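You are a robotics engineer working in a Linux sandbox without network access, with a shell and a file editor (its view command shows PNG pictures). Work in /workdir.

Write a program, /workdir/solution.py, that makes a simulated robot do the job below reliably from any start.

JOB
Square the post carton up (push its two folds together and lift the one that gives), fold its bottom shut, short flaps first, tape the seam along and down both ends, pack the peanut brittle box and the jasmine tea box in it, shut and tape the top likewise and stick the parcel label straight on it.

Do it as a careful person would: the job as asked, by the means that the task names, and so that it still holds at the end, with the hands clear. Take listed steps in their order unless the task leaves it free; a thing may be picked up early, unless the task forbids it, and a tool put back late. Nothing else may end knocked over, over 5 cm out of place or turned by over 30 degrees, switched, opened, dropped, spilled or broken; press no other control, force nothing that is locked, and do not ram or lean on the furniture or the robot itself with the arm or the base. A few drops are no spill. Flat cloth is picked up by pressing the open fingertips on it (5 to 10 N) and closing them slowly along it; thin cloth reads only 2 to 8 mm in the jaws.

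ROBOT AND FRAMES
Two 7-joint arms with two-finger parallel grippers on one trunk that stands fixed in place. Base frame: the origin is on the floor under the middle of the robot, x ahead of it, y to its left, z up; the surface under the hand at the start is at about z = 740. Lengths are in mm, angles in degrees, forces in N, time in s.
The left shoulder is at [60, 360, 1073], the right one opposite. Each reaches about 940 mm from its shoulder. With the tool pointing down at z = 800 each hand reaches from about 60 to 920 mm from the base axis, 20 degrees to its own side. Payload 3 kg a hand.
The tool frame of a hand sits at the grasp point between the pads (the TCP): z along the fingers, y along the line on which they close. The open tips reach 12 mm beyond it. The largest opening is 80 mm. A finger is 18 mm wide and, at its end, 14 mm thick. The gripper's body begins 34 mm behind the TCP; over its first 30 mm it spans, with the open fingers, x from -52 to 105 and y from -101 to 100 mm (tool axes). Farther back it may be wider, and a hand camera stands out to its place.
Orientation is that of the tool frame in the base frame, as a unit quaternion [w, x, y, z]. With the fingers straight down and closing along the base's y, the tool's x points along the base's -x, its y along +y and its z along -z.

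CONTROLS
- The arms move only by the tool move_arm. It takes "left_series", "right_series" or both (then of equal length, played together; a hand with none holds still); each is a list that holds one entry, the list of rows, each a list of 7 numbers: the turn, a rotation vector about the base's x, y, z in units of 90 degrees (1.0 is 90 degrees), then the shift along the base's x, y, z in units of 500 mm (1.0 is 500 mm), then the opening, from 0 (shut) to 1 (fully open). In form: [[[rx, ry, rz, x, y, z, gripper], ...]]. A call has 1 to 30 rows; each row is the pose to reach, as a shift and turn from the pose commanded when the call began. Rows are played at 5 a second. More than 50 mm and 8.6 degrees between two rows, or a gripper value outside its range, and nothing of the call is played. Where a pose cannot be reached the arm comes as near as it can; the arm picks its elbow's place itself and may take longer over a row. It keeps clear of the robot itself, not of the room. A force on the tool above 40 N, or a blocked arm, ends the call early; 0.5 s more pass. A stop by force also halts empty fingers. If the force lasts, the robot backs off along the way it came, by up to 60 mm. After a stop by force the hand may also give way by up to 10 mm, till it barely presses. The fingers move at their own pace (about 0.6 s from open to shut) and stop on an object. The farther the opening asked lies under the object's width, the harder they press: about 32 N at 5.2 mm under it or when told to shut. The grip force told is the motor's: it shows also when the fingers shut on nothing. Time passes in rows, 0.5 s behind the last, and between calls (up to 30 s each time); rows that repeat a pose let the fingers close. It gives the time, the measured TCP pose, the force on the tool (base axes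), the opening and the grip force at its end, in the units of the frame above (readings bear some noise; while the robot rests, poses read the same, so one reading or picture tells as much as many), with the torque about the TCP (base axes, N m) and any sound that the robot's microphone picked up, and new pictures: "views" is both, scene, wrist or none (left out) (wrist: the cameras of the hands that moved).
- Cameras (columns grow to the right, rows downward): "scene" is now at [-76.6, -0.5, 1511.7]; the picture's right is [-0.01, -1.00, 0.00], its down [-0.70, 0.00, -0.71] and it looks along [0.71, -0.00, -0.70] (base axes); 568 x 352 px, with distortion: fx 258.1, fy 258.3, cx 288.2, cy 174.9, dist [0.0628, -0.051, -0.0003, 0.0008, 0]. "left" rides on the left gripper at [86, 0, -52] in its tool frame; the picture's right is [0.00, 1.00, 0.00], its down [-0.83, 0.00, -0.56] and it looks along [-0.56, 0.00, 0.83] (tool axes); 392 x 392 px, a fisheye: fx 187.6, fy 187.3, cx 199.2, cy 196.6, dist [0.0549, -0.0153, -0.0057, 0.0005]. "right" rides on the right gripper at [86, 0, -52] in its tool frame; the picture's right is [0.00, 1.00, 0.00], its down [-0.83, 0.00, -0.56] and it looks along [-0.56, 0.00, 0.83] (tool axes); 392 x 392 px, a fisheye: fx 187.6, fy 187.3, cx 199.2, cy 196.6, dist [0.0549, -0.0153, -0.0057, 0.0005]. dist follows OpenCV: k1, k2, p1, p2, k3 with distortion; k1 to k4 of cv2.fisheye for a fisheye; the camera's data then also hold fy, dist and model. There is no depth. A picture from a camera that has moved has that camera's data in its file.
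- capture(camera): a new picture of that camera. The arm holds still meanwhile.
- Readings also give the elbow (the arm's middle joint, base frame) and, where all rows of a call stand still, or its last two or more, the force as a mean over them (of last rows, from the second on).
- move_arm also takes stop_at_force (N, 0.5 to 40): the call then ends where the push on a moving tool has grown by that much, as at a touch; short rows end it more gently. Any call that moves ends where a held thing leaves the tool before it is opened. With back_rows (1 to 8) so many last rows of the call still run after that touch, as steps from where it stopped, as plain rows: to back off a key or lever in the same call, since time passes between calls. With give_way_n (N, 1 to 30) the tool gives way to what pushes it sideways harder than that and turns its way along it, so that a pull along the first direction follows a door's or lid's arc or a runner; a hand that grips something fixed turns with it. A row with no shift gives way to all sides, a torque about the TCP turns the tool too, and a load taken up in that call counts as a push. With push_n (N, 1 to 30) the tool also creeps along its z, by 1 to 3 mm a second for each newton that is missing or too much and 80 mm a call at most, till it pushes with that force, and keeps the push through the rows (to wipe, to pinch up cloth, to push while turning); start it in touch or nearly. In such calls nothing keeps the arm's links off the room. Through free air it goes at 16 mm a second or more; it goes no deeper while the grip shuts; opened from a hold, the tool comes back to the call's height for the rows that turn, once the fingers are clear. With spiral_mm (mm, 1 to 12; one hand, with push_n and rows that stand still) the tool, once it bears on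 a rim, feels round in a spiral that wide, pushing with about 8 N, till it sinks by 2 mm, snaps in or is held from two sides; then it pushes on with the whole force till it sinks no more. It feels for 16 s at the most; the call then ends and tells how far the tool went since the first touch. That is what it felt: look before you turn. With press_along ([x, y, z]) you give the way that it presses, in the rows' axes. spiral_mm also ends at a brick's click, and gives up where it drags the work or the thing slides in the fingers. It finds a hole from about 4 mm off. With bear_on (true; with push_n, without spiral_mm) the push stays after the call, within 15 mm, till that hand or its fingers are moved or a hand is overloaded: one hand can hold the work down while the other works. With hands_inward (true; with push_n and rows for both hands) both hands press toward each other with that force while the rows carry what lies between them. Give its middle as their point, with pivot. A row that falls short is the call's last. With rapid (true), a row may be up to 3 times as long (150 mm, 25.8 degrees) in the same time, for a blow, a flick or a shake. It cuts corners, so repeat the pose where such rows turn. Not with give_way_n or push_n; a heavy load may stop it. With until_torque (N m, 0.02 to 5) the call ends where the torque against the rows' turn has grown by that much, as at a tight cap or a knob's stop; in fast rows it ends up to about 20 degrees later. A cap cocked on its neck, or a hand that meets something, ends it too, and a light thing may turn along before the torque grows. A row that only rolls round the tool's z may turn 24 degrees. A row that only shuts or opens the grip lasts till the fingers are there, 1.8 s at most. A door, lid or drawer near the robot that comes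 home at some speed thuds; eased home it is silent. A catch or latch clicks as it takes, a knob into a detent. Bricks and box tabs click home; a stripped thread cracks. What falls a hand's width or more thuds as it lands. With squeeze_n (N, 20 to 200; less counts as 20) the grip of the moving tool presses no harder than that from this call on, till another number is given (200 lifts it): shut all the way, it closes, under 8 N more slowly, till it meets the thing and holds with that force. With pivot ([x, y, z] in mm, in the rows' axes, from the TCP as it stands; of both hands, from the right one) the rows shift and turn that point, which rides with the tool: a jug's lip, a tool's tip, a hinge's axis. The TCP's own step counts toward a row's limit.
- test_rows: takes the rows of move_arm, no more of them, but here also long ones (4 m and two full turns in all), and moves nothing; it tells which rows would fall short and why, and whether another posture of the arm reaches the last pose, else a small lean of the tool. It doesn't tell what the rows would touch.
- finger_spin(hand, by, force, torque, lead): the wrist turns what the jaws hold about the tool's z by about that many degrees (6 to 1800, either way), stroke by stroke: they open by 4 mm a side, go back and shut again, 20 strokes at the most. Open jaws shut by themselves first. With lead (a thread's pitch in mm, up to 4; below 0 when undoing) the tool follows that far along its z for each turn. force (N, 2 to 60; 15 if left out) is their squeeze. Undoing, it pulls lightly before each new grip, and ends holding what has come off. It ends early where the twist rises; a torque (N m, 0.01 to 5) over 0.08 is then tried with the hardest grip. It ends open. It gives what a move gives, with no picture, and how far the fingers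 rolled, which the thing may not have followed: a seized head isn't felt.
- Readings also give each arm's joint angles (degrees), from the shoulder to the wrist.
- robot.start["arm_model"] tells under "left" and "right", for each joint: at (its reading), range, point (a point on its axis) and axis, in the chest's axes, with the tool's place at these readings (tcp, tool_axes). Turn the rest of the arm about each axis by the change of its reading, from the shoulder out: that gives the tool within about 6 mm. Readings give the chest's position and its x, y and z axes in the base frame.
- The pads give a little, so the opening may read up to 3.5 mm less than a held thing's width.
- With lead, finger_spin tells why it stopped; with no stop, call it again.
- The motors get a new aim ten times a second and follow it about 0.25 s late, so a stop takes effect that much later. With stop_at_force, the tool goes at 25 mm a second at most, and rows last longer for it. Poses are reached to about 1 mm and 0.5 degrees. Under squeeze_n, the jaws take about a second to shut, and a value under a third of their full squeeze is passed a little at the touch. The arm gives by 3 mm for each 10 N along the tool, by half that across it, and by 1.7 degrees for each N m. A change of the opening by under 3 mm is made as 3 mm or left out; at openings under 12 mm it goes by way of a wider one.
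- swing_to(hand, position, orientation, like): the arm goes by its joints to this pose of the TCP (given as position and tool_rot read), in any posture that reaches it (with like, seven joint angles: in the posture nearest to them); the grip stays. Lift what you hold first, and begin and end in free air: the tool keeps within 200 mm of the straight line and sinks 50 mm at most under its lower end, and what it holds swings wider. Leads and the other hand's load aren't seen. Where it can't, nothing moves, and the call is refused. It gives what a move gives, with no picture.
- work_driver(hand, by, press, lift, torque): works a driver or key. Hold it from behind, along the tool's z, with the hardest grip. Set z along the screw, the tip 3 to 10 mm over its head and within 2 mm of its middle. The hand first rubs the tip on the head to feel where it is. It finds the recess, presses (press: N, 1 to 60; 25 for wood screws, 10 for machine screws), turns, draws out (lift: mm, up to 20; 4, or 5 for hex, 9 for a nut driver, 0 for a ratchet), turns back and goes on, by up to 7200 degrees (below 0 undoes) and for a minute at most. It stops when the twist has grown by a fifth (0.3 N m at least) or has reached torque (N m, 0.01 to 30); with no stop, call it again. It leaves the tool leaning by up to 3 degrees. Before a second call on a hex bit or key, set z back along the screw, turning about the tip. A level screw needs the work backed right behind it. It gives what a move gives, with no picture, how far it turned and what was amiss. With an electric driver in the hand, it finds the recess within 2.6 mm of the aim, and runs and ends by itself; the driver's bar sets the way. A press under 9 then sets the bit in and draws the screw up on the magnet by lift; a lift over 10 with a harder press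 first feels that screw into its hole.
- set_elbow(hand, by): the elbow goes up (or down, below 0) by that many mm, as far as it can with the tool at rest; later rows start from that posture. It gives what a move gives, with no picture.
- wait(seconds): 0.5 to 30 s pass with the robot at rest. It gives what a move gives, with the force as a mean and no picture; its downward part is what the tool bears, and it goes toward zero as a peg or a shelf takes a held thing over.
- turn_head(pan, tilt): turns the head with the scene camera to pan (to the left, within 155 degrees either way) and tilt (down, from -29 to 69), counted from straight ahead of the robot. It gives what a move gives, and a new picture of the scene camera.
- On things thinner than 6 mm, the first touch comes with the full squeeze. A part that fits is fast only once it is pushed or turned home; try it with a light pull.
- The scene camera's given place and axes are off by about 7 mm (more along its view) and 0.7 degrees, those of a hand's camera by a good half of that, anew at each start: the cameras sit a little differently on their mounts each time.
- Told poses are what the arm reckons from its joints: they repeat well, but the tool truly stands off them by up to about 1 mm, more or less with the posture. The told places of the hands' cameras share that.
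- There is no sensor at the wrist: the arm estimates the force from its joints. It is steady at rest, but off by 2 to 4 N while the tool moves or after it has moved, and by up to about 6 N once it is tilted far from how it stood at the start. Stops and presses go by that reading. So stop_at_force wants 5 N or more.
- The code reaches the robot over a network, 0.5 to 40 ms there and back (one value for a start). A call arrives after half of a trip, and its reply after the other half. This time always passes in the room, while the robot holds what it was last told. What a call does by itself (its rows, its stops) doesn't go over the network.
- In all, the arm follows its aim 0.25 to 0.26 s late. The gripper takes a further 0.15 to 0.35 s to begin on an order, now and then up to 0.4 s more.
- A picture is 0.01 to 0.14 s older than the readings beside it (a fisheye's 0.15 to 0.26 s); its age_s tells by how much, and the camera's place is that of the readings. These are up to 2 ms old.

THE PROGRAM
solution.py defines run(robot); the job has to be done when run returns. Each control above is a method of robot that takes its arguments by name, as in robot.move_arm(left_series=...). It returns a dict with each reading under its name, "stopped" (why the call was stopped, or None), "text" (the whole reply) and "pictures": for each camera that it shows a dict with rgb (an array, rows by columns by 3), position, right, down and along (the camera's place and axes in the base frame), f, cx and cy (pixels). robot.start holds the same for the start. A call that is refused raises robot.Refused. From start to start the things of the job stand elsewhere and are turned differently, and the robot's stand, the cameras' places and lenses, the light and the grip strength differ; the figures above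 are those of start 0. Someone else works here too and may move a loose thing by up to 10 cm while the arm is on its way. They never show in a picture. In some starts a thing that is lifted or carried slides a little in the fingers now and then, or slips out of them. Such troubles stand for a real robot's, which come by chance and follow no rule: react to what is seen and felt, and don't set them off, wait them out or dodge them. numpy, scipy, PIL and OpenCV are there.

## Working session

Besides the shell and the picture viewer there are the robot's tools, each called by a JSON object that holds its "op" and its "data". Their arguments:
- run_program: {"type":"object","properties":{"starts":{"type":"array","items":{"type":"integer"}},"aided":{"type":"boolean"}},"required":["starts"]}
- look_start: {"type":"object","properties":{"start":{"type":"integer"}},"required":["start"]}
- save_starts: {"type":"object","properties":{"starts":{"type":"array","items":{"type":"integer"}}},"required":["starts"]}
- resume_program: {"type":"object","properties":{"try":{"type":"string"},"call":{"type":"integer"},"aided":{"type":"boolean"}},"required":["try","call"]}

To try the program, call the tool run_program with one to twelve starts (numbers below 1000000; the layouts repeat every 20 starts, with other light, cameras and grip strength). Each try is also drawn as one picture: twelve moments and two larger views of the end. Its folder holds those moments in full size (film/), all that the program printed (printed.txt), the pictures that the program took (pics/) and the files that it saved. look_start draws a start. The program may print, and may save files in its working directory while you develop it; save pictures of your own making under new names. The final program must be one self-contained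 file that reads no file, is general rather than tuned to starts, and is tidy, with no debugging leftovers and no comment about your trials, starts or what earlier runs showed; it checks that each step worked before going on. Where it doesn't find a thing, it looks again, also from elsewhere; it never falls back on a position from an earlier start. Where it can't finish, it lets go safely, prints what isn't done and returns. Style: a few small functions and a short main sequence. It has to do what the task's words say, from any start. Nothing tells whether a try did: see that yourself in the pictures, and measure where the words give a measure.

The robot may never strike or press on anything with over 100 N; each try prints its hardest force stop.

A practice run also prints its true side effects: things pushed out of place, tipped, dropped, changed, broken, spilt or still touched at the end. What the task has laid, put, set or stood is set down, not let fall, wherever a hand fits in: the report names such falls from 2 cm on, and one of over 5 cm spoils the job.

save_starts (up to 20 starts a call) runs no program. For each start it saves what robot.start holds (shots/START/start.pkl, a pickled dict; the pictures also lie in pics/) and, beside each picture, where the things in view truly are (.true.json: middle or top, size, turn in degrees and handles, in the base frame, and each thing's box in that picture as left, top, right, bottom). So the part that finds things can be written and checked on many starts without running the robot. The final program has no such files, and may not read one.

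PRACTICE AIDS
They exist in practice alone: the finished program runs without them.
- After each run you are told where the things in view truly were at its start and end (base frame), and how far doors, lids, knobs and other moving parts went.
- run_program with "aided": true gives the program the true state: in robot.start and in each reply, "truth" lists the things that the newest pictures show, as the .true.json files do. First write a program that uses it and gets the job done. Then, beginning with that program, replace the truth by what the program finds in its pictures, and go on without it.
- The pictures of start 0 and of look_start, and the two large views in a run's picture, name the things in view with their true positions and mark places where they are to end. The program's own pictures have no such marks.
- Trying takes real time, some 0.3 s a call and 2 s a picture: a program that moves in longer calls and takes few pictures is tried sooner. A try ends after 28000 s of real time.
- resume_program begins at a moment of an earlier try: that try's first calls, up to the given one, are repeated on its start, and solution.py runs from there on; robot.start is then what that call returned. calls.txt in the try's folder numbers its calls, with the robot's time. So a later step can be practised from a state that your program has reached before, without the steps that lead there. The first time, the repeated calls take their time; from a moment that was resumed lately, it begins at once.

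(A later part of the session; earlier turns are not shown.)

```bash
cd /workdir/src; cat d_steps.py | head -420
```

```text
# ---------------------------------------------------------------- squaring up

def slide(arms, start, goal):
    """Drags the flat carton under two fingertips. A place is (middle, yaw)."""
    def hands(place, height):
        ahead, left = heading(place[1])
        return {hand: (place[0] + spot + Z * (TABLE + height), tool(-Z, ahead), 0)
                for hand, spot in zip(HANDS, (left * 165 - ahead * nearer, -left * 130))}

    nearer = np.clip(stretch("left", (start[0] + heading(start[1])[1] * 165 + Z * TABLE, DOWN)) - 755, 0, 90)
    arms.go(**hands(start, 130))
    arms.go(step=20, **hands(start, 32))
    arms.go(step=4, hold=2, **hands(start, 19))
    arms.go(step=8, swivel=2, hold=2, **hands(goal, 19))
    arms.go(step=20, **hands(goal, 120))


def raise_walls(arms, middle, yaw):
    """Pushes the folds together, lifts the right one and bends the walls past square so that they stay up."""
    ahead, left = heading(yaw)
    upright = tool(-Z, ahead)
    by_left = middle + left * 200 + Z * (TABLE + 14), upright, 0
    by_right = middle - left * 201 + Z * (TABLE + 15), upright, 0
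    arms.go(left=shifted(by_left, Z * 90), right=shifted(by_right, Z * 90))
    arms.go(left=shifted(by_left, Z * 10), right=shifted(by_right, Z * 10), step=20)
    arms.go(left=by_left, right=by_right, step=4, hold=1)
    arms.touch("right", shifted(by_right, left * 40), 7)
    arms.go(left=shifted(by_left, -left * 12), right=shifted(arms.pose["right"], left * 12 + Z * 12), step=3, hold=2)

    def heel(angle):        # the left fold moves right as the walls rise, which makes room for the left hand
        return middle + left * (191 - min(80, WIDTH * (1 - cos(angle)))) + Z * (TABLE + BOARD)

    def crest(angle):       # the right fold
        return heel(angle) - left * (LENGTH + WIDTH * cos(angle) + BOARD * sin(angle)) + Z * WIDTH * sin(angle)

    def stop(angle, press=0):           # beside the left fold
        lean = np.interp(angle, [42, 72], [0, 28])
        inward, up = lean / 3 * cos(angle) - BOARD * sin(angle) + press, lean / 3 * sin(angle) - 0.5
        return put((-9, 0, TIP), turn(ahead, -lean) @ upright, heel(angle) - left * inward + Z * up)

    def anchor(angle, press=0):         # on the foot of the left wall
        wall, outward = Z * sin(angle) - left * cos(angle), Z * cos(angle) + left * sin(angle)
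        point = heel(angle) + wall * 12 + outward * (BOARD - press)
        return put((-9, 0, TIP), turn(ahead, -np.interp(angle, [40, 70], [0, 30])) @ upright, point)

    def lifter(angle, press=0):
        return put((9, 0, TIP), upright, crest(angle) + left * press - Z * 3)

    def fork(angle, press=0, away=0):   # the open fingers stand astride the right fold
        away += max(0, 14 * (np.tan(np.radians(max(0, angle - 90))) - np.tan(np.radians(12))))
        point = crest(angle) + left * (70 / cos(12) - away) + Z * (BOARD - press)
        return put((0, 35, TIP), tool(left * sin(12) - Z * cos(12), left), point, 70)

    def squeeze(angle):
        return np.interp(angle, [8, 20, 40], [12, 3, 2])

    def weight(angle):
        return np.interp(angle, [16, 30, 60, 72, 100, 115], [0, -2, -2, 4, 4, 0])

    angles = [6, 8, 10, 13, 16, 20, 25, 30, 35, 40, 45, 50, 55, 58]
    arms.go(left=[stop(a, squeeze(a)) for a in angles], right=[lifter(a, squeeze(a)) for a in angles], step=7, hold=1)
    angles = np.linspace(52, 16, 8)
    arms.go(left=[stop(a) for a in angles], right=[lifter(a) for a in angles])
    off, on = lifter(16, -8), fork(16, 0, 10)
    arms.go(right=[off, shifted(off, Z * 90), shifted(on, Z * 90), shifted(on, Z * 30)])
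    arms.go(right=[on, fork(16)], step=6)
    arms.go(left=[shifted(stop(16), left * 2 + Z * 12), anchor(17, -3), anchor(17, 1)], step=6, hold=1)
    angles = np.r_[np.linspace(20, 55, 9), np.linspace(59, 73, 5)]
    arms.go(left=[anchor(a, 1.5) for a in angles], right=[fork(a, weight(a)) for a in angles], step=6, hold=1)
    angles = np.linspace(76, 93, 6)
    arms.go_through(left=[shifted(anchor(73, 1.5), left * 85 * (cos(73) - cos(a))) for a in angles],
                    right=[fork(a, weight(a)) for a in angles], step=5, hold=1)
    p, r, _ = arms.pose["left"]
    arms.go(left=[(p + left * 10 + Z * 40, r, 0), (p + left * 30 + Z * 130, upright, 0),
                  (p + left * 150 + Z * 250, upright, 0)], step=30)
    for _ in range(2):
        arms.go(right=[fork(a, weight(a)) for a in np.linspace(96, 133, 10)], step=7, hold=10)
        arms.go(right=[fork(a, np.interp(a, [100, 130], [-2, 0])) for a in np.linspace(130, 92, 8)], hold=1)
    easing = [fork(a, np.interp(a, [84, 90], [-8, -4])) for a in np.linspace(90, 75, 6)]
    arms.go(right=easing + [fork(75, -60, 10)], hold=1, step=10)


def square_up(arms, eyes):
    place = squaring_place(eyes)
    for _ in range(4):
        middle, yaw, skew = eyes.lying()
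        if skew > 65:
            return
        if norm(middle - place[0]) > 12 or abs(yaw - place[1]) > 3:
            slide(arms, (middle, yaw), place)
            eyes.flat = vec(*place[0][:2], place[1], skew)
        else:
            raise_walls(arms, middle, yaw)
            eyes.flat = vec(*middle[:2], yaw, 86)
        park(arms, "left")
    raise Failed("the carton's walls do not stand")


def pinch_flap(arms, pinch, hover, like):
    arms.swing("left", shifted(pinch, hover), like)
    arms.go(left=[shifted(pinch, -pinch[1][:, 2] * 45), pinch], step=15)
    arms.take("left", "flap", 1.5, 7)


def set_carton_down(arms, pose):
    arms.go(left=shifted(pose, Z * 12), step=20)
    arms.touch("left", shifted(pose, -Z * 12), 5)
    arms.grip("left", 32)
    park(arms, "left")


def stand_up(arms, eyes, goal):
    """Takes the lying carton by its upper flap and stands it bottom up at the goal (middle, yaw)."""
    middle, yaw, skew = eyes.lying()
    ahead, left = heading(yaw)
    edge = middle - left * WIDTH / 2 * cos(skew) - ahead * (DEPTH / 2 + FLAP) + Z * (TABLE + 5.5 + WIDTH * sin(skew))
    hold = tool(turn(Z, -15) @ ahead, Z)
    point = edge + ahead * 10
    park(arms, "right")
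    pinch_flap(arms, (point, hold, 40), -hold[:, 2] * 60 + Y * 60 + Z * 80, POSTURE["pinch"])
    along, across = heading(goal[1])
    quarter = goal[1] + 90 - yaw
    rim = goal[0] + across * SIDE + along * WIDTH / 2 * cos(skew) + Z * (TABLE + 2 * FLAP + DEPTH - 10)

    def tipped(point, angle, swung):
        return point, turn(Z, swung) @ turn(left, angle) @ hold, 0

    arms.go(left=[tipped(point + Z * 40, 0, 0), tipped(point + Z * 150 + left * 30, 25, 0),
                  tipped(point + Z * 210 + left * 60, 60, 20), tipped(rim + Z * 90, 90, quarter)])
    set_carton_down(arms, tipped(rim, 90, quarter))
    eyes.standing(Carton(*goal, BOTTOM_UP, 85))


def recentre(arms, eyes, goal):
    """Carries the carton by its upright left flap to the goal, unless it stands there."""
    def by_flap(box, opening):
        return box.at(0, SIDE, FLAP - 10), tool(box.along * sin(15) - Z * cos(15), box.across), opening

    box = eyes.standing()
    if norm(box.middle - goal[0]) < 10 and abs(box.yaw - goal[1]) < 4:
        return box
    park(arms, "right")
    pinch_flap(arms, by_flap(box, 50), Z * 70, POSTURE["rim"])
    placed_box = box._replace(middle=goal[0], yaw=goal[1])
    arms.go(left=shifted(by_flap(box, 0), Z * 12), step=6)
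    set_carton_down(arms, by_flap(placed_box, 0))
    return eyes.standing(placed_box.folded(left=0))


# ---------------------------------------------------------------- folding an end shut

HOLDING = 22                        # N with which the left hand holds the carton while it is taped


def crease_short(arms, box, end):
    """Rolls a short flap (end 1: far, -1: near) over under a fingertip on its edge."""
    rotation = leaning(box.along, 20)

    def on_edge(angle, lift=0):
        point = box.at(end * (END - FLAP * sin(angle)), 10, FLAP * cos(angle) + 1.5 * sin(angle) - SHORT_DROP + lift)
        return put((-9, -end * 47, TIP), rotation, point, 80)

    arms.go(right=on_edge(0, 50))
    arms.go(right=on_edge(0, 9), step=20)
    felt = arms.touch("right", on_edge(0, -10)) - 12
    arms.go(right=[on_edge(a, felt * cos(a)) for a in np.linspace(0, 93, 16)], hold=2)
    arms.go(right=[on_edge(a, felt * cos(a)) for a in np.linspace(93, 40, 6)] + [on_edge(37, 60)], hold=1)


def overbend_short(arms, box, end):
    """Presses a creased short flap into the carton, so that it springs back less."""
    rotation = tool(-Z * cos(10) - box.along * end * sin(10), box.along)

    def on_face(angle, lift=0):
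        radius, spot = (43, 54) if angle < 80 else (29, 40)
        point = box.at(end * (END - radius * sin(angle) + 1.75 * cos(angle)), 0,
                       radius * cos(angle) + 1.75 * sin(angle) - SHORT_DROP + lift)
        return put((0, -end * spot, TIP), rotation, point, 80)

    arms.go(right=on_face(48, 100))
    arms.go(right=on_face(48, 6), step=20)
    arms.go(right=[on_face(a) for a in np.linspace(48, 126, 14)], hold=5)
    arms.go(right=[on_face(a) for a in np.linspace(126, 60, 10)], hold=1)
    arms.go(right=on_face(60, 110))


def fold_left_flap(arms, box):
    """The long flaps jam on raised short ones, so the right hand keeps those down until the left flap traps them."""
    def on_shorts(lift):
        return put((-9, 0, TIP), leaning(box.along, 20), box.at(0, 4, lift - SHORT_DROP), 80)

    def on_edge(angle, lift=0, away=0):
        point = box.at(-92, SIDE - FLAP * sin(angle) + away, FLAP * cos(angle) + 1.75 * sin(angle) + lift)
        return put((9, 47, TIP - 10), from_side(box.along, 1, np.interp(angle, [45, 85], [0, 25])), point, 80)

    start = box.flaps[0]
    arms.swing("left", on_edge(start, 70, 90), POSTURE["fold"])
    arms.go(right=on_shorts(130))
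    arms.go(right=on_shorts(42), step=15)
    arms.go(right=on_shorts(1), step=5, hold=2)
    arms.go(left=[on_edge(start, 30), on_edge(start, 10)], step=20)
    felt = arms.touch("left", on_edge(start, -10)) - 12.5
    arms.go(left=[on_edge(a, np.interp(a, [15, 35], [felt, 0])) for a in np.arange(start, 44, 3)], hold=2)
    arms.go(right=[on_shorts(30), on_shorts(160)], step=12)
    arms.go(left=[on_edge(a) for a in np.linspace(45, 91, 12)], hold=2)
    arms.go(left=[on_edge(a) for a in np.linspace(90, 30, 9)] + [on_edge(30, 40, 40), on_edge(30, 120, 160)])


def fold_right_flap(arms, box):
    def on_edge(angle, lift=0):
        point = box.at(0, FLAP * sin(angle) - SIDE, FLAP * cos(angle) + 1.75 * sin(angle) + lift)
        return put((np.interp(angle, [60, 90], [0, -3]), 0, TIP), leaning(box.along, 20), point, 80)

    start = box.flaps[1]
    arms.go(right=on_edge(start, 50))
    arms.go(right=on_edge(start, 12), step=15)
    felt = arms.touch("right", on_edge(start, -8)) - 11
    angles = np.arange(start, 91, 4)
    arms.go(right=[on_edge(a, np.interp(a, [15, 35, 80, 90], [felt, -1, 0, 2])) for a in angles], hold=2)
    arms.go(right=[on_edge(a) for a in np.linspace(90, 30, 9)] + [on_edge(30, 80)])


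def hold_seam(arms, box):
    """The left hand presses both long flaps shut at the near end."""
    def astride(lift, opening):
        rotation = tool(box.along * sin(50) - Z * cos(50), box.across)
        return put((9, 0, TIP), rotation, box.at(-65, 0, 1.75 + lift), opening)

    arms.swing("left", shifted(astride(130, 76), -box.along * 60), POSTURE["hold seam"])
    arms.go(left=astride(80, 76))
    arms.go(left=astride(55, 76), step=15)
    arms.go(left=[astride(*a) for a in ((40, 70), (30, 56), (20, 46), (10, 40), (2, 40), (-5, 40))], step=4, hold=2)
    arms.bear_down("left", HOLDING)
    if arms.pose["left"][0][2] > astride(5, 40)[0][2]:
        raise Failed("the flaps do not lie flat")


def shut(arms, eyes, goal):
    """Folds the flaps that still stand, the short ones first, and leaves the left hand holding them down."""
    def stands(flap):
        return eyes.box.flaps[FLAPS.index(flap)] < 22

    def check(flap, **angles):
        eyes.standing(eyes.box.folded(**angles))
        if stands(flap):
            raise Failed("the %s flap still stands" % flap)

    eyes.standing()
    if stands("left"):
        for flap, end in ("near", -1), ("far", 1):
            if stands(flap):
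                crease_short(arms, eyes.box, end)
                check(flap, **{flap: 47})
        for flap, end in ("near", -1), ("far", 1):
            overbend_short(arms, eyes.box, end)
            check(flap, **{flap: 66})
        fold_left_flap(arms, recentre(arms, eyes, goal))
        check("left", left=44, near=85, far=85)
    if stands("right"):
        fold_right_flap(arms, eyes.box)
        check("right", left=40, right=45)
    hold_seam(arms, eyes.box)
    return eyes.standing(eyes.box.folded(left=90, right=90, near=90, far=90))


# ---------------------------------------------------------------- taping

def take_gun(arms, eyes):
    gun = eyes.thing(GUN)
    arms.go(right=shifted(gun_grasp(gun), Z * 50))
    arms.go(right=gun_grasp(gun), step=5, stop_at_force=12)
    arms.take("right", GUN, 18, 26)
    eyes.gun_home = eyes.gun_home or gun


def gun_place(eyes, at_work):
    """Where the gun was found; during the work farther right, if it would be in the carton's way there."""
    home = eyes.gun_home or eyes.things[GUN]
    return home._replace(middle=home.middle - Y * 170) if at_work and home.middle[1] > -500 else home


def lay_gun_down(arms, eyes, place, height):
    arms.rise("right", height, step=6 if height < 900 else 25)
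    arms.go(right=opened(at_height(gun_grasp(place), height), 0), step=20, swivel=5)
    set_down(arms, "right", gun_grasp(place))
    eyes.things[GUN] = place


def move_gun(arms, eyes, at_work):
    """Lays the gun in its place, unless it lies there."""
    def misplaced():
        gun, place = eyes.thing(GUN), gun_place(eyes, at_work)
        return norm(gun.middle - place.middle) > 20 or abs(gun.yaw - place.yaw) > 10

    if misplaced():
        take_gun(arms, eyes)
        lay_gun_down(arms, eyes, gun_place(eyes, at_work), 810)
        if misplaced():
            raise Failed("the gun does not lie in its place")


def gun_pose(box, sag, x, z, slope):
    """The right hand's pose with the roller's axis at that place and the gun pointing at that slope."""
    head = -box.along * cos(slope) + Z * sin(slope)
    gun = np.column_stack([head, np.cross(-box.across, head), -box.across])
    return box.at(x, 0, z) + gun @ (GRIP - ROLLER), gun @ turn(Y, -sag) @ DOWN, 0


def bring_gun(arms, eyes, box):
    """Holds the gun head down beside the carton. Returns the angle by which it has sagged in the jaws on the way."""
    take_gun(arms, eyes)
    lying = eyes.handle_distance()
    arms.rise("right", 810, step=6)
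    arms.rise("right", 900, step=15)
    note("gun")
    beside = shifted(gun_pose(box, 0, 60, 50, -100), -box.across * 160)
    arms.go(right=[at_height((box.at(0, -280, 0), DOWN, 0), 1000), beside], step=25, swivel=6, hold=2)
    sag = bearing((LENS[0], lying - eyes.handle_distance()))
    note("sag", lying, sag)
    if abs(sag) > 14:
        raise Failed("the gun has slid in the fingers")
    return sag


def hold_side(arms, box):
    """The left hand leaves the seam to the gun and bears on the flap beside it."""
    def beside(lift):
        return put((9, 0, TIP), from_side(box.along, 1, 45), box.at(10, 60, 1.75 + lift), 80)

    held = arms.pose["left"]
    arms.go(left=[shifted(held, Z * 20 - box.along * 20), shifted(held, Z * 90 - box.along * 60 + box.across * 140)],
            step=20)
    arms.swing("left", shifted(beside(70), box.across * 90), POSTURE["hold side"])
    arms.go(left=beside(10), step=20)
    arms.go(left=beside(-5), step=2, hold=1)
    arms.bear_down("left", HOLDING)


def tape(arms, eyes, box):
    """Up the far wall, along the seam, down the near wall, and cut. The gun gives sideways, so the roller's path
    lies inside the carton's outline, except round the near corner, where it would jam. The gun points straight at the
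    near wall, or the push would twist it in the jaws."""
    def roll(path, step, hold=1):
        arms.go_through(HOLDING, right=[gun_at(*point) for point in path], step=step, swivel=2, hold=hold)

    gun_at = partial(gun_pose, box, bring_gun(arms, eyes, box))
    if arms.pose["left"][0][2] > box.hinge + 60:
        raise Failed("the left hand had to leave the seam for a look")
    arms.go(right=[gun_at(138, 60, -100), gun_at(138, -52, -100)], step=20)
    roll([(115, -52, -100)], step=3, hold=3)
    roll([(115, -4, -100), (114, 5, -101), (109, 10, -104), (100, 10.5, -109), (70, 9, -118)], step=4)
    hold_side(arms, box)
    roll([(0, 6, -130), (-95, 5, -137), (-108, 8, -139)], step=5)
    roll([(-113 - 14 * sin(a), 12 * cos(a) + 1, -140 - a / 3) for a in np.linspace(15, 90, 6)]
         + [(-128, -9, -178), (-119, -9, -178)], step=3, hold=2)
    roll([(-114, -56, -168)], step=3)
    roll([(-118, -57, -138), (-120, -57, -127)], step=40)
    roll([(-153, -58, -127)], step=4, hold=0)
    arms.go(right=[shifted(gun_at(-150, -30, -115), -box.across * 140)], step=20, swivel=5)
    note("gun")
    lay_gun_down(arms, eyes, gun_place(eyes, True), 980)
    arms.go(left=shifted(arms.pose["left"], Z * 60 + box.across * 40), step=20)
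    park(arms, "left")


def seal(arms, eyes, goal):
    tape(arms, eyes, shut(arms, eyes, goal))
    if not eyes.taped():
        raise Failed("the tape has not taken")


# ---------------------------------------------------------------- turning over

def both(poses):
    """Turns a list of poses of both hands into a list for each hand."""
    return {hand: [pose[hand] for pose in poses] for hand in HANDS}


def roll_onto_end(arms, eyes, goal):
    """Clamps the long walls between the hands and rolls the carton onto its far end."""
    def hands(point, yaw, roll=0, gap=-7.0):
        along, across = heading(yaw)
        return {hand: put((0, 0, TIP), turn(across, roll) @ from_side(along, side, 0),
                          point + across * side * (WIDTH / 2 + BOARD + gap), 44) for hand, side in zip(HANDS, (1, -1))}

    def rolled(roll):
        level = (start + (end - start) * roll / 90) * vec(1, 1, 0)
        point = level + Z * (TABLE + 183.5 * sin(roll) + 152 * cos(roll) + 18)
        return hands(point, box.yaw + (goal[1] - box.yaw) * roll / 90, roll)

    box, along = eyes.standing(), heading(goal[1])[0]
    start, end = box.at(-70, 0, -25), goal[0] + along * 57 + Z * (TABLE + 183.5)
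    for hand, pose in hands(start + Z * 150, box.yaw, gap=50).items():
        arms.swing(hand, pose, POSTURE[hand + " clamp"])
    arms.go(step=25, **hands(start, box.yaw, gap=14))
    arms.go(step=3, hold=1, **hands(start, box.yaw))
    arms.go(step=12, swivel=4, **both([rolled(a) for a in range(0, 91, 10)]))
    arms.go(step=3, hold=1, **hands(end, goal[1], 90))
    arms.go(step=4, **hands(end, goal[1], 90, 14))
    arms.go(**both([hands(end + Z * 20, goal[1], 90, 40), hands(end + Z * 170, goal[1], 90, 70)]))
    park(arms, *HANDS)
    eyes.ended = vec(*(goal[0] + along * 31)[:2], goal[1])
    eyes.on_end()


def tip_upright(arms, eyes, goal):
    """Takes the carton from its end by the left flap and stands it on its bottom."""
    def tipped(angle, clear):
        level = (point + (rim - point) * angle / 90) * vec(1, 1, 0)
        rotation = turn(Z, (goal[1] - yaw) * angle / 90) @ turn(across, angle) @ hold
        return level + Z * (TABLE + 168 * sin(angle) + 113.5 * cos(angle) + clear), rotation, 0

    middle, yaw, flap = eyes.on_end()
    along, across = heading(yaw)
    hold = tool(along, -across)
    point = middle - along * (DEPTH / 2 + FLAP - 10) + across * (SIDE - 65 * sin(flap)) + Z * (TABLE + 113.5)
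    rim = goal[0] + heading(goal[1])[1] * SIDE
    park(arms, "right")
    pinch_flap(arms, (point, hold, 40), Z * 120 - along * 50, POSTURE["pinch side"])
    arms.go(left=[tipped(a, 30) for a in range(0, 91, 15)], step=25, swivel=6)
```

```bash
cd /workdir/src; sed -n 420,640p d_steps.py; cat e_main.py b_types.py
```

```text
    arms.go(left=[tipped(a, 30) for a in range(0, 91, 15)], step=25, swivel=6)
    set_carton_down(arms, tipped(90, 0))
    eyes.standing(Carton(*goal, UPRIGHT))


# ---------------------------------------------------------------- packing

def on_long_flaps(box, angles, radius, face, pitch, lift=0, away=0):
    """Both hands on the inner (face 1) or outer (-1) faces of the long flaps, which are folded in by these angles."""
    poses = {}
    for hand, side, angle in zip(HANDS, (1, -1), angles):
        overhang = 17 * np.tan(np.radians(max(0, 90 - pitch + angle))) if face > 0 else 0
        gap = face * (BOARD / 2 + overhang + away)
        y, z = SIDE - radius * sin(angle) - gap * cos(angle), radius * cos(angle) - gap * sin(angle)
        poses[hand] = put((9 * face, 0, TIP), from_side(box.along, side, pitch), box.at(0, side * y, z + lift), 80)
    return poses


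def spread_flaps(arms, eyes):
    """Bends the long flaps outward, so that a hand fits into the carton."""
    box = eyes.standing()
    start = vec(*box.flaps[:2])
    for hand, pose in on_long_flaps(box, (-30, -30), 58, 1, 62, lift=150).items():
        arms.swing(hand, pose, POSTURE[hand + " spread"])
    arms.go(step=20, **both([on_long_flaps(box, start, 58, 1, 62, lift, 8) for lift in (60, 0)]))
    arms.go(step=6, hold=4, **both([on_long_flaps(box, angles, 58, 1, 62) for angles in np.linspace(start, -64, 12)]))
    arms.go(step=10, **both([on_long_flaps(box, (a, a), 58, 1, 62) for a in (-55, -45, -35, -25)]))
    arms.go(**on_long_flaps(box, (-25, -25), 58, 1, 62, 120))
    park(arms, "left")
    if max(eyes.standing(box.folded(left=-30, right=-30)).flaps[:2]) > -18:
        raise Failed("the flaps do not stay spread")


def raise_flaps(arms, eyes):
    """Pushes the spread flaps back upright."""
    box = eyes.standing()
    start = vec(*box.flaps[:2])
    for hand, pose in on_long_flaps(box, start, 62, -1, 35, 130, 40).items():
        arms.swing(hand, pose, POSTURE[hand + " clamp"])
    arms.go(step=20, **on_long_flaps(box, start, 62, -1, 35, 0, 20))
    arms.go(step=6, hold=4, **both([on_long_flaps(box, angles, 62, -1, 35) for angles in np.linspace(start, 3.5, 8)]))
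    arms.go(**both([on_long_flaps(box, (0, 0), 62, -1, 35, 0, 40), on_long_flaps(box, (0, 0), 62, -1, 35, 160, 80)]))
    park(arms, *HANDS)
    if min(eyes.standing(box.folded(left=-9, right=-9)).flaps[:2]) < -20:
        raise Failed("the flaps do not stay up")


PACKING_YAW = -4                    # turned so, the carton suits the left wrist
INSET, ASIDE, LEAN = 1, -3, 20      # a grasp with which the hand and its camera just fit into the carton


def grasps(goods, depths=(INSET,), tilts=(0,), asides=(ASIDE,), leans=(LEAN,)):
    """Grasps across a box, each from both sides; the one that is easier to reach comes first."""
    for depth, tilt, aside, lean in product(depths, tilts, asides, leans):
        pair = [(goods.middle + lengthwise * aside + Z * (TABLE + goods.size[2] - depth),
                 turn(lengthwise, tilt) @ leaning(closing, lean), goods.size[1] + 20)
                for lengthwise, closing in (heading(goods.yaw), heading(goods.yaw + 180))]
        yield from sorted(pair, key=partial(stretch, "left"))


def ease(others, grasp):
    """The room and the reach that a grasp leaves, as far as they matter."""
    return min(room(grasp, others), 755 - stretch("left", grasp), 20)


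def handiest(goods, others):
    return max(grasps(goods), key=partial(ease, others))


def carton_block(middle, yaw):
    return Thing(middle, yaw, (228, 234, 176))


def take_goods(arms, name, grasp):
    width = KINDS[name].size[1]
    arms.swing("left", at_height(grasp, 990), overhand("left", grasp))
    arms.go(left=shifted(grasp, Z * 35), step=25)
    arms.go(left=grasp, step=5, stop_at_force=10)
    arms.take("left", name, width - 8, width + 2, (width - 4, width - 7))
    note("goods", name)


def free_place(eyes, goods, grasp, others):
    """The nearest place where a box will be easy to take, and the grasp as it will be there."""
    options = product(grid(np.arange(380, 760, 15), np.arange(40, 340, 15), 0).reshape(-1, 3), (0, -45, 45, -90, 90))
    for middle, angle in sorted(options, key=lambda option: norm(option[0] - goods.middle) + abs(option[1])):
        moved = Thing(middle, goods.yaw + angle, goods.size)
        release = middle + turn(Z, angle) @ (grasp[0] - goods.middle), turn(Z, angle) @ grasp[1], grasp[2]
        if (middle[0] > np.polyval(eyes.front, middle[1]) + 65
                and min(other.gap(moved.outline()) for other in others) > 40
                and ease(others, release) > 10 and ease(others, handiest(moved, others)) >= 20):
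            return moved, release
    raise Failed("there is no free place for a box")


def make_room(arms, eyes, name, carton, coming=()):
    """Moves a box to where the hand fits round it, now and when the coming blocks stand too. Returns the grasp there.
    A grasp by its top edges alone keeps the hand above its neighbours."""
    others = eyes.obstacles(name) + [carton]
    later = [*others, *coming]
    for _ in range(3):
        goods = eyes.thing(name)
        if ease(later, handiest(goods, later)) > 10:
            return handiest(goods, later)
        asides = vec(0, -0.15, 0.15, -0.3, 0.3, -0.42, 0.42) * goods.size[0]
        grasp = max(grasps(goods, (3, -5), (0, -6, 6), asides, (0, 15, 30)), key=lambda g: min(12, ease(others, g)))
        moved, release = free_place(eyes, goods, grasp, later)
        note("drag", name[:3], moved.middle - goods.middle, moved.yaw - goods.yaw, grasp[0] - goods.middle, grasp[1][2, 1:], ease(others, grasp))
        take_goods(arms, name, grasp)
        arms.go(left=[opened(shifted(pose, Z * 110), None) for pose in (grasp, release)], step=20, swivel=5)
        set_down(arms, "left", release)
        eyes.things[name] = moved
    raise Failed("there is no room for the hand round the " + name)


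def clear_space(arms, eyes):
    """Chooses where the bottom and the top will be shut, and frees the boxes while the carton is still flat."""
    if not eyes.places:
        eyes.places.update(bottom=working_place(eyes, 150), top=working_place(eyes, 178))
    note("work", eyes.places)
    flat = Thing(vec(*eyes.flat[:2], 0), eyes.flat[2], (252, 374, 10))
    for name in PEANUT, TEA:
        make_room(arms, eyes, name, flat, [carton_block(*eyes.places["top"])])
    park(arms, "left")


def pack(arms, eyes, name, floor):
    """Sets a box into the carton, that high above the table."""
    box, (_, width, height) = eyes.standing(), KINDS[name].size
    if eyes.on_carton(name, floor) is None:
        park(arms, "right")
        take_goods(arms, name, make_room(arms, eyes, name, carton_block(box.middle, box.yaw)))
        arms.rise("left", 1010, step=25)
        place = box.middle + box.across * ASIDE + Z * (TABLE + floor + height - INSET), leaning(-box.along, LEAN), None
        beside = shifted(at_height(place, 1010), box.across * 190)
        arms.swing("left", beside, POSTURE["pack"])
        arms.go(left=at_height(place, 975), step=25)
        note("goods", name)
        if arms.touch("left", shifted(place, -Z * 12), 6) > 27:
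            raise Failed("the %s catches on something" % name)
        arms.grip("left", width + 14)
        arms.go(left=[at_height(place, 975), beside], step=20)
        arms.swing("left", PARKED["left"], POSTURE["left parked"])
        if eyes.on_carton(name, floor) is None:
            raise Failed("the %s does not lie in the carton" % name)
    del eyes.things[name]


# ---------------------------------------------------------------- labelling

def take_label(arms, eyes):
    """Pinches the end that overhangs the feeder and peels the label off."""
    label = eyes.thing(LABEL)
    ahead = heading(label.yaw)[0]
    pinch = put((0, 0, TIP), pitched(ahead), label.middle - ahead * 39 + Z * (TABLE + label.size[2] + 8), 44)
    arms.swing("left", shifted(pinch, Z * 110 - ahead * 50), POSTURE["pinch label"])
    arms.go(left=shifted(pinch, -ahead * 35), step=20)
    arms.go(left=pinch, step=6, hold=1)
    arms.grip("left", 0)
    note("pinched")
    arms.go(left=opened(shifted(pinch, Z * 70 - ahead * 18), 0), step=4)
    arms.rise("left", 1000, step=15)
    note("up")
    bed = label.middle + grid(range(-25, 26, 5), range(-25, 26, 5), TABLE + label.size[2])
    if coloured(colours_at(eyes.picture("left"), bed), "white").mean() > 0.4:
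        raise Failed("the label is still on its feeder")
    park(arms, "left")


def lay_label(arms, box):
    """Sets the label's free end on the parcel, lays the rest down after it and draws the finger out from under it."""
    def laid(angle, lift=0):
        return box.at(39 - 84 * cos(angle), 28, 21.25 + 84 * sin(angle) + lift), pitched(box.along), 0

    arms.swing("left", laid(56, 50), POSTURE["stick label"])
    arms.go(left=laid(56), step=8, hold=1)
    note("first")
    arms.go(left=[laid(a) for a in np.linspace(52, 0, 14)], hold=2)
    arms.go(left=opened(shifted(laid(0), (box.along + Z) * 4.5), 12), hold=2)
    arms.go(left=shifted(arms.pose["left"], -box.along * 40), step=2, hold=1)
    arms.rise("left", 980)
    note("up")


def check_label(eyes):
    place = eyes.on_carton(LABEL, eyes.standing().hinge + BOARD / 2 - TABLE - KINDS[LABEL].size[2])
    note("label", place)
    if place is None or abs(place[2]) > 8:
        raise Failed("the label is not straight on the parcel")


def stick_label(arms, eyes):
    if arms.pose["left"][2] == 0:       # the fingers are still shut on it
        box = eyes.standing()
        park(arms, "right")
        lay_label(arms, box)
        park(arms, "left")
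    check_label(eyes)


def press_label(arms, eyes):
    """Presses the label down spot by spot; rubbing would drag the parcel. A dab may end early, by force."""
    def dab(x, opening):
        rotation = tool(box.along * sin(35) - Z * cos(35), box.across)
        return [put((9, 0, TIP), rotation, box.at(x, 28, lift), opening) for lift in (6, -1, -1, -1, 6)]

    box = eyes.standing()
    park(arms, "right")
    arms.swing("left", shifted(dab(0, 6)[0], Z * 100), POSTURE["hold seam"])
    for opening, xs in (6, range(50, -51, -10)), (44, range(-50, 51, 10)):
        arms.go(left=dab(xs[0], opening)[0], step=15, hold=3)
        for x in xs:
            arms.move(left=dab(x, opening), step=12)
    arms.rise("left", 980)
    note("done")
    park(arms, "left")
    check_label(eyes)
# ---------------------------------------------------------------- the job

def persist(arms, step, tries=4):
    """Whether a step worked. Each step begins with a look at how things stand, so it can be tried again."""
    for attempt in range(tries + 1):
        try:
            if attempt:
                back_off(arms)
            if attempt < tries:
                step()
                return True
        except (Failed, arms.robot.Refused, cv2.error) as trouble:
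            print("Backing off:", trouble)
    return False


def job(arms, eyes):
    """The steps, in their order."""
    places = eyes.places
    return [
        ("look round", lambda: (eyes.calibrate(), eyes.survey())),
        ("move the gun out of the way", lambda: move_gun(arms, eyes, at_work=True)),
        ("make room for the work", lambda: clear_space(arms, eyes)),
        ("square the carton up", lambda: square_up(arms, eyes)),
        ("stand it bottom up", lambda: stand_up(arms, eyes, places["bottom"])),
        ("shut and tape the bottom", lambda: seal(arms, eyes, places["bottom"])),
        ("roll the carton onto its end", lambda: roll_onto_end(arms, eyes, places["top"])),
        ("stand it upright", lambda: tip_upright(arms, eyes, (places["top"][0], PACKING_YAW))),
        ("spread its flaps", lambda: spread_flaps(arms, eyes)),
        ("pack the " + PEANUT, lambda: pack(arms, eyes, PEANUT, BOARD)),
        ("pack the " + TEA, lambda: pack(arms, eyes, TEA, BOARD + KINDS[PEANUT].size[2])),
        ("raise the flaps", lambda: raise_flaps(arms, eyes)),
        ("turn the carton for taping", lambda: recentre(arms, eyes, places["top"])),
        ("shut and tape the top", lambda: seal(arms, eyes, places["top"])),
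        ("put the gun back", lambda: move_gun(arms, eyes, at_work=False)),
        ("take the label", lambda: take_label(arms, eyes)),
        ("stick it on", lambda: stick_label(arms, eyes)),
        ("press it down", lambda: press_label(arms, eyes)),
        ("clear the hands", lambda: park(arms, *HANDS)),
    ]


def run(robot):
    arms = Arms(robot)
    steps = job(arms, Eyes(arms))
    while steps and persist(arms, steps[0][1]):
        del steps[0]
    if steps:
        print("Not done:", "; ".join(name for name, _ in steps))
class Carton(namedtuple("Carton", "middle yaw hinge skew flaps", defaults=(90.0, (0.0, 0.0, 0.0, 0.0)))):
    """The standing carton: its middle on the floor plan, the yaw of its seam, the height of its long flaps' hinges,
    the angle between its walls, and how far the left, right, near and far flap are folded in."""

    @property
    def along(self):
        return heading(self.yaw)[0]

    @property
    def across(self):
        return heading(self.yaw)[1]

    def at(self, x, y, z):
        return self.middle + self.along * x + self.across * y + Z * (self.hinge + z)

    def folded(self, **angles):
        return self._replace(flaps=tuple(angles.get(name, angle) for name, angle in zip(FLAPS, self.flaps)))


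class Thing(namedtuple("Thing", "middle yaw size")):
    """An upright block on the table."""

    def outline(self):
        steps = np.linspace(-0.5, 0.5, 9)
        ring = [(a, b, 0) for t in steps for s in (-0.5, 0.5) for a, b in ((t, s), (s, t))]
        return self.middle + (np.array(ring) * self.size) @ turn(Z, self.yaw).T + Z * TABLE

    def gap(self, points):
        """How near the points come to it; below zero they are in it. Heights are sure, so they count fourfold."""
        local = (points - self.middle) @ turn(Z, self.yaw)
        outside = np.abs(local[:, :2]) - vec(*self.size[:2]) / 2
        aside = norm(np.maximum(outside, 0), axis=1) + np.minimum(outside.max(axis=1), 0)
        return np.maximum(aside, 4 * (local[:, 2] - TABLE - self.size[2])).min()
```

```bash
cd /workdir/src; cat c2_moving.py
```

```text
# ---------------------------------------------------------------- moving about

def overhand(hand, pose):
    """A plain posture, elbow up, for a pose with the fingers more or less down."""
    side = 1 if hand == "left" else -1
    shoulder = -bearing(pose[0] - SHOULDER[hand])
    return [side * shoulder, 15, 0, 110, 0, 60, (side * (shoulder + bearing(pose[1][:, 1]) - 90) + 209) % 360 - 209]


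def stretch(hand, pose):
    """How far the wrist is from the shoulder."""
    return norm(pose[0] - pose[1][:, 2] * 210 - SHOULDER[hand])


def at_height(pose, height):
    return shifted(pose, Z * (height - pose[0][2]))


def park(arms, *hands):
    for hand in hands:
        if norm(arms.pose[hand][0] - PARKED[hand][0]) > 5:
            if arms.pose[hand][0][2] < CLEAR:
                arms.move(**{hand: at_height(arms.pose[hand], CLEAR)})
            arms.swing(hand, PARKED[hand], POSTURE[hand + " parked"])


def set_down(arms, hand, grasp):
    """Lowers what the hand holds till it stands, and lets go."""
    arms.go(step=20, **{hand: opened(shifted(grasp, Z * 15), None)})
    arms.move(step=3, stop_at_force=6, **{hand: opened(shifted(grasp, -Z * 5), None)})
    arms.grip(hand, grasp[2])


def back_off(arms):
    """Leaves the hands empty and out of the way."""
    arms.state = arms.robot.wait(seconds=1)
    for hand in "right", "left":
        if hand in arms.taken and arms.holds(hand):
            grasp, posture = arms.taken[hand]
            arms.rise(hand, 1000, step=25)
            arms.swing(hand, opened(at_height(grasp, max(1000, grasp[0][2] + 40)), None), posture)
            set_down(arms, hand, grasp)
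        arms.taken.pop(hand, None)
        if arms.pose[hand][0][2] < CLEAR:
            arms.move(step=10, **{hand: shifted(arms.pose[hand], -arms.pose[hand][1][:, 2] * 40)})
        park(arms, hand)


def leaning(along, angle):
    """Fingers down and closing along a line; the hand leans to the right of it, which raises its camera."""
    return turn(along, angle) @ tool(-Z, along)


def from_side(along, side, pitch):
    """Pointing across the carton from its left (side 1) or right (-1), pitched down, the camera below."""
    return tool(-Z * sin(pitch) - np.cross(Z, along) * side * cos(pitch), along * side)


def pitched(ahead):
    """Closing vertically, and pitched to keep the hand's body off the table."""
    return tool(ahead - Z, Z)


def overlook(hand, point, roll=0):
    """A pose within reach from which the hand's camera looks down at a point of the floor plan."""
    way = (point - SHOULDER[hand])[:2]
    ahead, left = heading(bearing(way))
    back = max(130, norm(way) - 540)
    sight = ahead * back - Z * 320
    rotation = turn(sight, roll) @ turn(left, 24 - bearing((320, back))) @ tool(-Z, left)
    return put(LENS, rotation, point + Z * TABLE - sight, 80)


def room(pose, others):
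    """How near the lowest points of the hand come to the other things."""
    rail = [(x, y, -34) for x in (-20, 20) for y in range(-100, 101, 10)]
    fingers = [(x, side * (pose[2] / 2 + y), z) for x in (-9, 9) for side in (-1, 1)
               for y, z in ((14, 12), (19, -2), (32, -20))]
    bracket = [(x, y, -40) for x in (-52, 60, 100) for y in (-16, 0, 16)]
    wrist = [(44 * cos(a), 44 * sin(a), -105) for a in range(0, 360, 30)]
    points = pose[0] + np.array(rail + fingers + bracket + wrist) @ pose[1].T
    return min(other.gap(points) for other in others)


# ---------------------------------------------------------------- looking

TABLE_MIDDLE, TABLE_REACH = vec(650, -150), 650
CARTON_YAWS = range(-45, 46, 5)
LOOSE = vec(30, 30, 15)                                 # how far a fit may stray from its guess in x, y and yaw
GRIP, ROLLER = vec(-33, -17, 0), vec(141.5, -50.5, 0)   # in the gun's frame: x to its head, z up as it lies
HANDLE = 22.0                                           # its width


def gun_grasp(gun):
    return gun.middle + turn(Z, gun.yaw) @ GRIP + Z * (TABLE + 29), turn(Z, gun.yaw) @ DOWN, 50


class Eyes:
    """Finds things with the cameras and remembers where it saw them last."""

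    def __init__(self, arms):
        self.arms, self.grey, self.mount = arms, {}, {}
        self.things, self.places, self.gun_home = {}, {}, None
        self.front = self.leaflet = None                # the lines that bound the free part of the table
        self.flat = self.ended = self.box = None        # the carton lying, on its end and standing

    def picture(self, camera):
        picture = self.arms.picture(camera)
        picture["axes"] = np.array([picture[axis] for axis in ("right", "down", "along")])
        picture["left hand"] = self.arms.pose["left"][0]
        if camera not in self.grey:
            self.grey[camera] = table_grey(picture)
        return remounted(dict(picture, rgb=picture["rgb"] / self.grey[camera]), self.mount.get(camera, np.zeros(6)))

    def overview(self):
        park(self.arms, *HANDS)
        return self.picture("scene")

    def view(self, hand, pose, like=None):
        """The hand camera's picture from a pose."""
        self.arms.rise(hand, min(CLEAR, pose[0][2]) - 60)
        position, rotation, _ = self.arms.pose[hand]
        if norm(pose[0] - position) > 300 or Rotation.from_matrix(pose[1] @ rotation.T).magnitude() > 0.5:
            self.arms.swing(hand, pose, like or overhand(hand, pose))
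        self.arms.go(hold=2, **{hand: pose})
        return self.picture(hand)

    def from_above(self, height, x, y, yaw):
        along, across = heading(yaw)
        return self.view("right", (vec(x, y, height) - across * 70, leaning(along, 20), 80), POSTURE["above"])

    def find(self, name, shape, colour, guess, spread, yaws, look):
        """Looks from near at where a thing should be; if it is not there, searches the table and looks again, at last
        from other places."""
        for aside in (0, 0), (0, 0), (0, -90), (80, 0), (-70, -60):
            values, share = locate(look(*guess[:2] + aside, guess[2]), shape, colour, guess, spread, 130, yaws)
            if share > 0.55 and norm(values[:2] - guess[:2]) < 40:
                return values
            if share <= 0.55:
                anywhere = np.r_[TABLE_MIDDLE, guess[2:]]
                values, share = locate(self.overview(), shape, colour, anywhere, spread, TABLE_REACH, yaws)
            if share > 0.55:
                guess = values
        raise Failed("the %s is not to be seen" % name)

    def calibrate(self):
        """The flat carton shows how each camera sits on its mount."""
        self.mount = {}
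        self.arms.state = self.arms.robot.turn_head(pan=-10, tilt=47)
        mount, place = {}, vec(30, 30, 10, 0.1)
        anywhere = vec(*TABLE_MIDDLE, 0, 2)
        flat, _ = locate(self.overview(), lying_shape, "card", anywhere, place, TABLE_REACH, CARTON_YAWS)
        for hand in HANDS:              # a camera's first picture gives its grey
            self.picture(hand)
        for camera in "right", "left", "scene":
            if camera == "scene":
                pictures, slack = [self.overview()], (5, 5, 9, 0.6, 0.6, 0.6)
            else:
                pictures = [self.view(camera, overlook(camera, vec(*flat[:2], 0), roll)) for roll in (-70, 0, 70)]
                slack = 3, 3, 5, 0.3, 0.3, 0.3
                park(self.arms, camera)
            if camera == "right":
                flat, _ = locate(pictures[1], lying_shape, "card", flat, place, 130, CARTON_YAWS)
            mount[camera], flat, share = calibrate(pictures, flat, np.r_[place, slack])
            if share < 0.7:
                raise Failed("the flat carton is not to be seen")
            place = np.full(4, 0.1)
        self.mount, self.flat = mount, flat

    def survey(self):
        scene = self.overview()
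        self.front = edge_across(scene, np.arange(250, 580, 3), np.arange(-400, 250, 5), (0.5, 0.9))
        self.leaflet = edge_across(scene, np.arange(660, 1020, 3), np.arange(-420, -120, 5), (0.85, 1.15))
        for name, kind in KINDS.items():
            (x, y, yaw), share = locate(scene, partial(placed, kind.blocks), kind.colour, vec(*TABLE_MIDDLE, 0),
                                        LOOSE, TABLE_REACH, kind.yaws)
            self.things[name] = Thing(vec(x, y, 0), yaw, kind.size)
            if share < 0.6:
                self.thing(name)

    def thing(self, name):
        def look(x, y, yaw):
            thing = Thing(vec(x, y, 0), yaw, kind.size)
            if name == GUN:
                return self.view("right", shifted(gun_grasp(thing), Z * 240))
            return self.view("left", overlook("left", thing.middle))

        kind, last = KINDS[name], self.things[name]
        x, y, yaw = self.find(name, partial(placed, kind.blocks), kind.colour, vec(*last.middle[:2], last.yaw),
                              LOOSE, kind.yaws, look)
        self.things[name] = Thing(vec(x, y, 0), yaw, kind.size)
        return self.things[name]

    def obstacles(self, *but):
        """The blocks that the loose things and the label's feeder take up."""
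        parts = {LABEL: [(0, 0, (114, 76, 75.5)), (26, 0, (120, 118, 75.5))],
                 GUN: [(-89, -17, (128, 24, 45)), (34, 10, (98, 98, 58)), (115, -35, (80, 56, 58))]}
        return [Thing(thing.middle + turn(Z, thing.yaw) @ (x, y, 0), thing.yaw, size)
                for name, thing in self.things.items() if name not in but
                for x, y, size in parts.get(name, [(0, 0, thing.size)])]

    def lying(self):
        """The middle, yaw and skew of the carton on its side."""
        self.flat = self.find("carton", lying_shape, "card", self.flat, vec(30, 30, 10, 10),
                              CARTON_YAWS, partial(self.from_above, 1050))
        return vec(*self.flat[:2], 0), self.flat[2], self.flat[3]

    def on_end(self):
        """The middle, yaw and left flap's angle of the carton on its end."""
        self.ended = self.find("carton", on_end_shape, "card", vec(*self.ended[:3], 0, 0, 0, 0),
                               vec(30, 30, 10, 5, 5, 5, 5), CARTON_YAWS, partial(self.from_above, 1120))
        return vec(*self.ended[:2], 0), self.ended[2], self.ended[3]

    def standing(self, expected=None):
        box = self.box = expected or self.box
        guess, spread = vec(*box.middle[:2], box.yaw, box.skew, *box.flaps), vec(30, 30, 10, 3, 10, 10, 10, 10)
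        x, y, yaw, skew, *flaps = self.find("carton", partial(standing_shape, box.hinge), "card", guess, spread,
                                            box.yaw + np.arange(-40, 41, 4), partial(self.from_above, box.hinge + 215))
        self.box = Carton(vec(x, y, 0), yaw, box.hinge, skew, tuple(flaps))
        return self.box

    def on_carton(self, name, height):
        """Where a thing lies in or on the carton (x, y, yaw in its frame), or None."""
        kind, box = KINDS[name], self.box
        blocks = kind.blocks + np.outer((1, 0, 0, 0), Z * height)
        guess = vec(*box.middle[:2], 0)
        for aside in -90, 70:
            picture = self.from_above(box.hinge + 215, *box.at(aside, 0, 0)[:2], box.yaw)
            (x, y, yaw), share = locate(picture, partial(placed, blocks), kind.colour, guess, LOOSE, 90, kind.yaws)
            x, y, _ = (vec(x, y, 0) - box.middle) @ turn(Z, box.yaw)
            if share > 0.5 and abs(x) < LENGTH / 2 and abs(y) < WIDTH / 2:
                return x, y, yaw - box.yaw
        return None

    def taped(self):
        """Whether tape, which is redder than the card beside it, runs along the seam and down both ends."""
        def redness(spots, *offsets):
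            ys = [offset + y for offset in offsets for y in range(-10, 11, 2)]
            points = [[box.at(end * x, y, z) for x, z in spots] for y in ys]
            r, g, b = colours_at(picture, np.array(points)).mean(axis=(0, 1))
            return r * r / (g * b)

        box = self.standing(self.box.folded(left=90, right=90))
        for end in -1, 1:
            picture = self.view("right", (box.at(end * 130, 0, 200), tool(-Z, -end * box.across), 80))
            for spots in [(x, 2) for x in range(70, 103, 2)], [(END + 2, -z) for z in range(16, 39, 2)]:
                note("taped", end, redness(spots, 0) / redness(spots, -48, 48))
                if redness(spots, 0) < 1.12 * redness(spots, -48, 48):
                    return False
        return True

    def handle_distance(self):
        """How far the gun's handle is from the right camera, going by how wide it looks."""
        picture = self.picture("right")
        window = grid(np.arange(-8, 9, 2), np.arange(-30, 30, 0.1), 40) @ self.arms.measured("right")[1].T
        r, g, _ = colours_at(picture, picture["position"] + window).T
        return 40 * HANDLE / max(1, np.median(np.sum(r > 1.8 * g, axis=1)) / 10)


# ---------------------------------------------------------------- choosing places

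def slabs(*rectangles):
    """Points that fill level rectangles (x from, x to, y from, y to, height)."""
    def span(low, high):
        return np.linspace(low, high, (high - low) // 25 + 2)

    return np.vstack([grid(span(x0, x1), span(y0, y1), TABLE + z).reshape(-1, 3) for x0, x1, y0, y1, z in rectangles])


# What the carton and the hands sweep round the place where it is squared up, and round the one where it is packed.
SQUARING = slabs((-126, 126, -187, 187, 0), (-15, 15, -210, 279, 10), (-15, 15, -253, 295, 45),
                 (-100, 100, -221, 221, 47), (-15, 15, -260, 305, 62))
WORKING = slabs((-125, 125, -90, 90, 0), (-320, -100, 0, 103, 47), (-180, 20, 0, 158, 64), (-85, -55, -175, 175, 47))


def roomiest(eyes, sweep, wished, yaw, margins):
    """The place (middle, yaw) near the wished one where a sweep is clear of all things. The margins to be kept besides
    follow from its distances to the table's edge, to the leaflet that stands at the back and to the two shoulders."""
    obstacles, sweep = eyes.obstacles(), sweep @ turn(Z, yaw).T

    def cost(middle):
        x, y, _ = middle
        gaps = [other.gap(middle + sweep) for other in obstacles]
        gaps += margins(x - np.polyval(eyes.front, y), np.polyval(eyes.leaflet, y - 60) - x,
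                        *(norm((middle - SHOULDER[hand])[:2]) for hand in HANDS))
        return sum(min(gap - 12, 0) ** 2 for gap in gaps) + norm(middle - wished) / 2

    return min(wished + grid(np.arange(-130, 71, 10), np.arange(-100, 131, 10), 0).reshape(-1, 3), key=cost), yaw


def squaring_place(eyes):
    return roomiest(eyes, SQUARING, vec(600, -290, 0), 0,
                    lambda edge, leaflet, left, right: [edge - 70, leaflet - 136, 885 - left])


def working_place(eyes, behind):
    """A place for the standing carton that leaves the gun that much room between its middle and the leaflet."""
    middle, yaw = roomiest(eyes, WORKING, vec(595, -240, 0), 7,
                           lambda edge, leaflet, left, right: [edge - 100, leaflet - behind, 830 - left, right - 482])
    return middle, yaw + np.clip((585 - middle[0]) / 8, 0, 6)   # near the robot, the right elbow needs the seam turned
```

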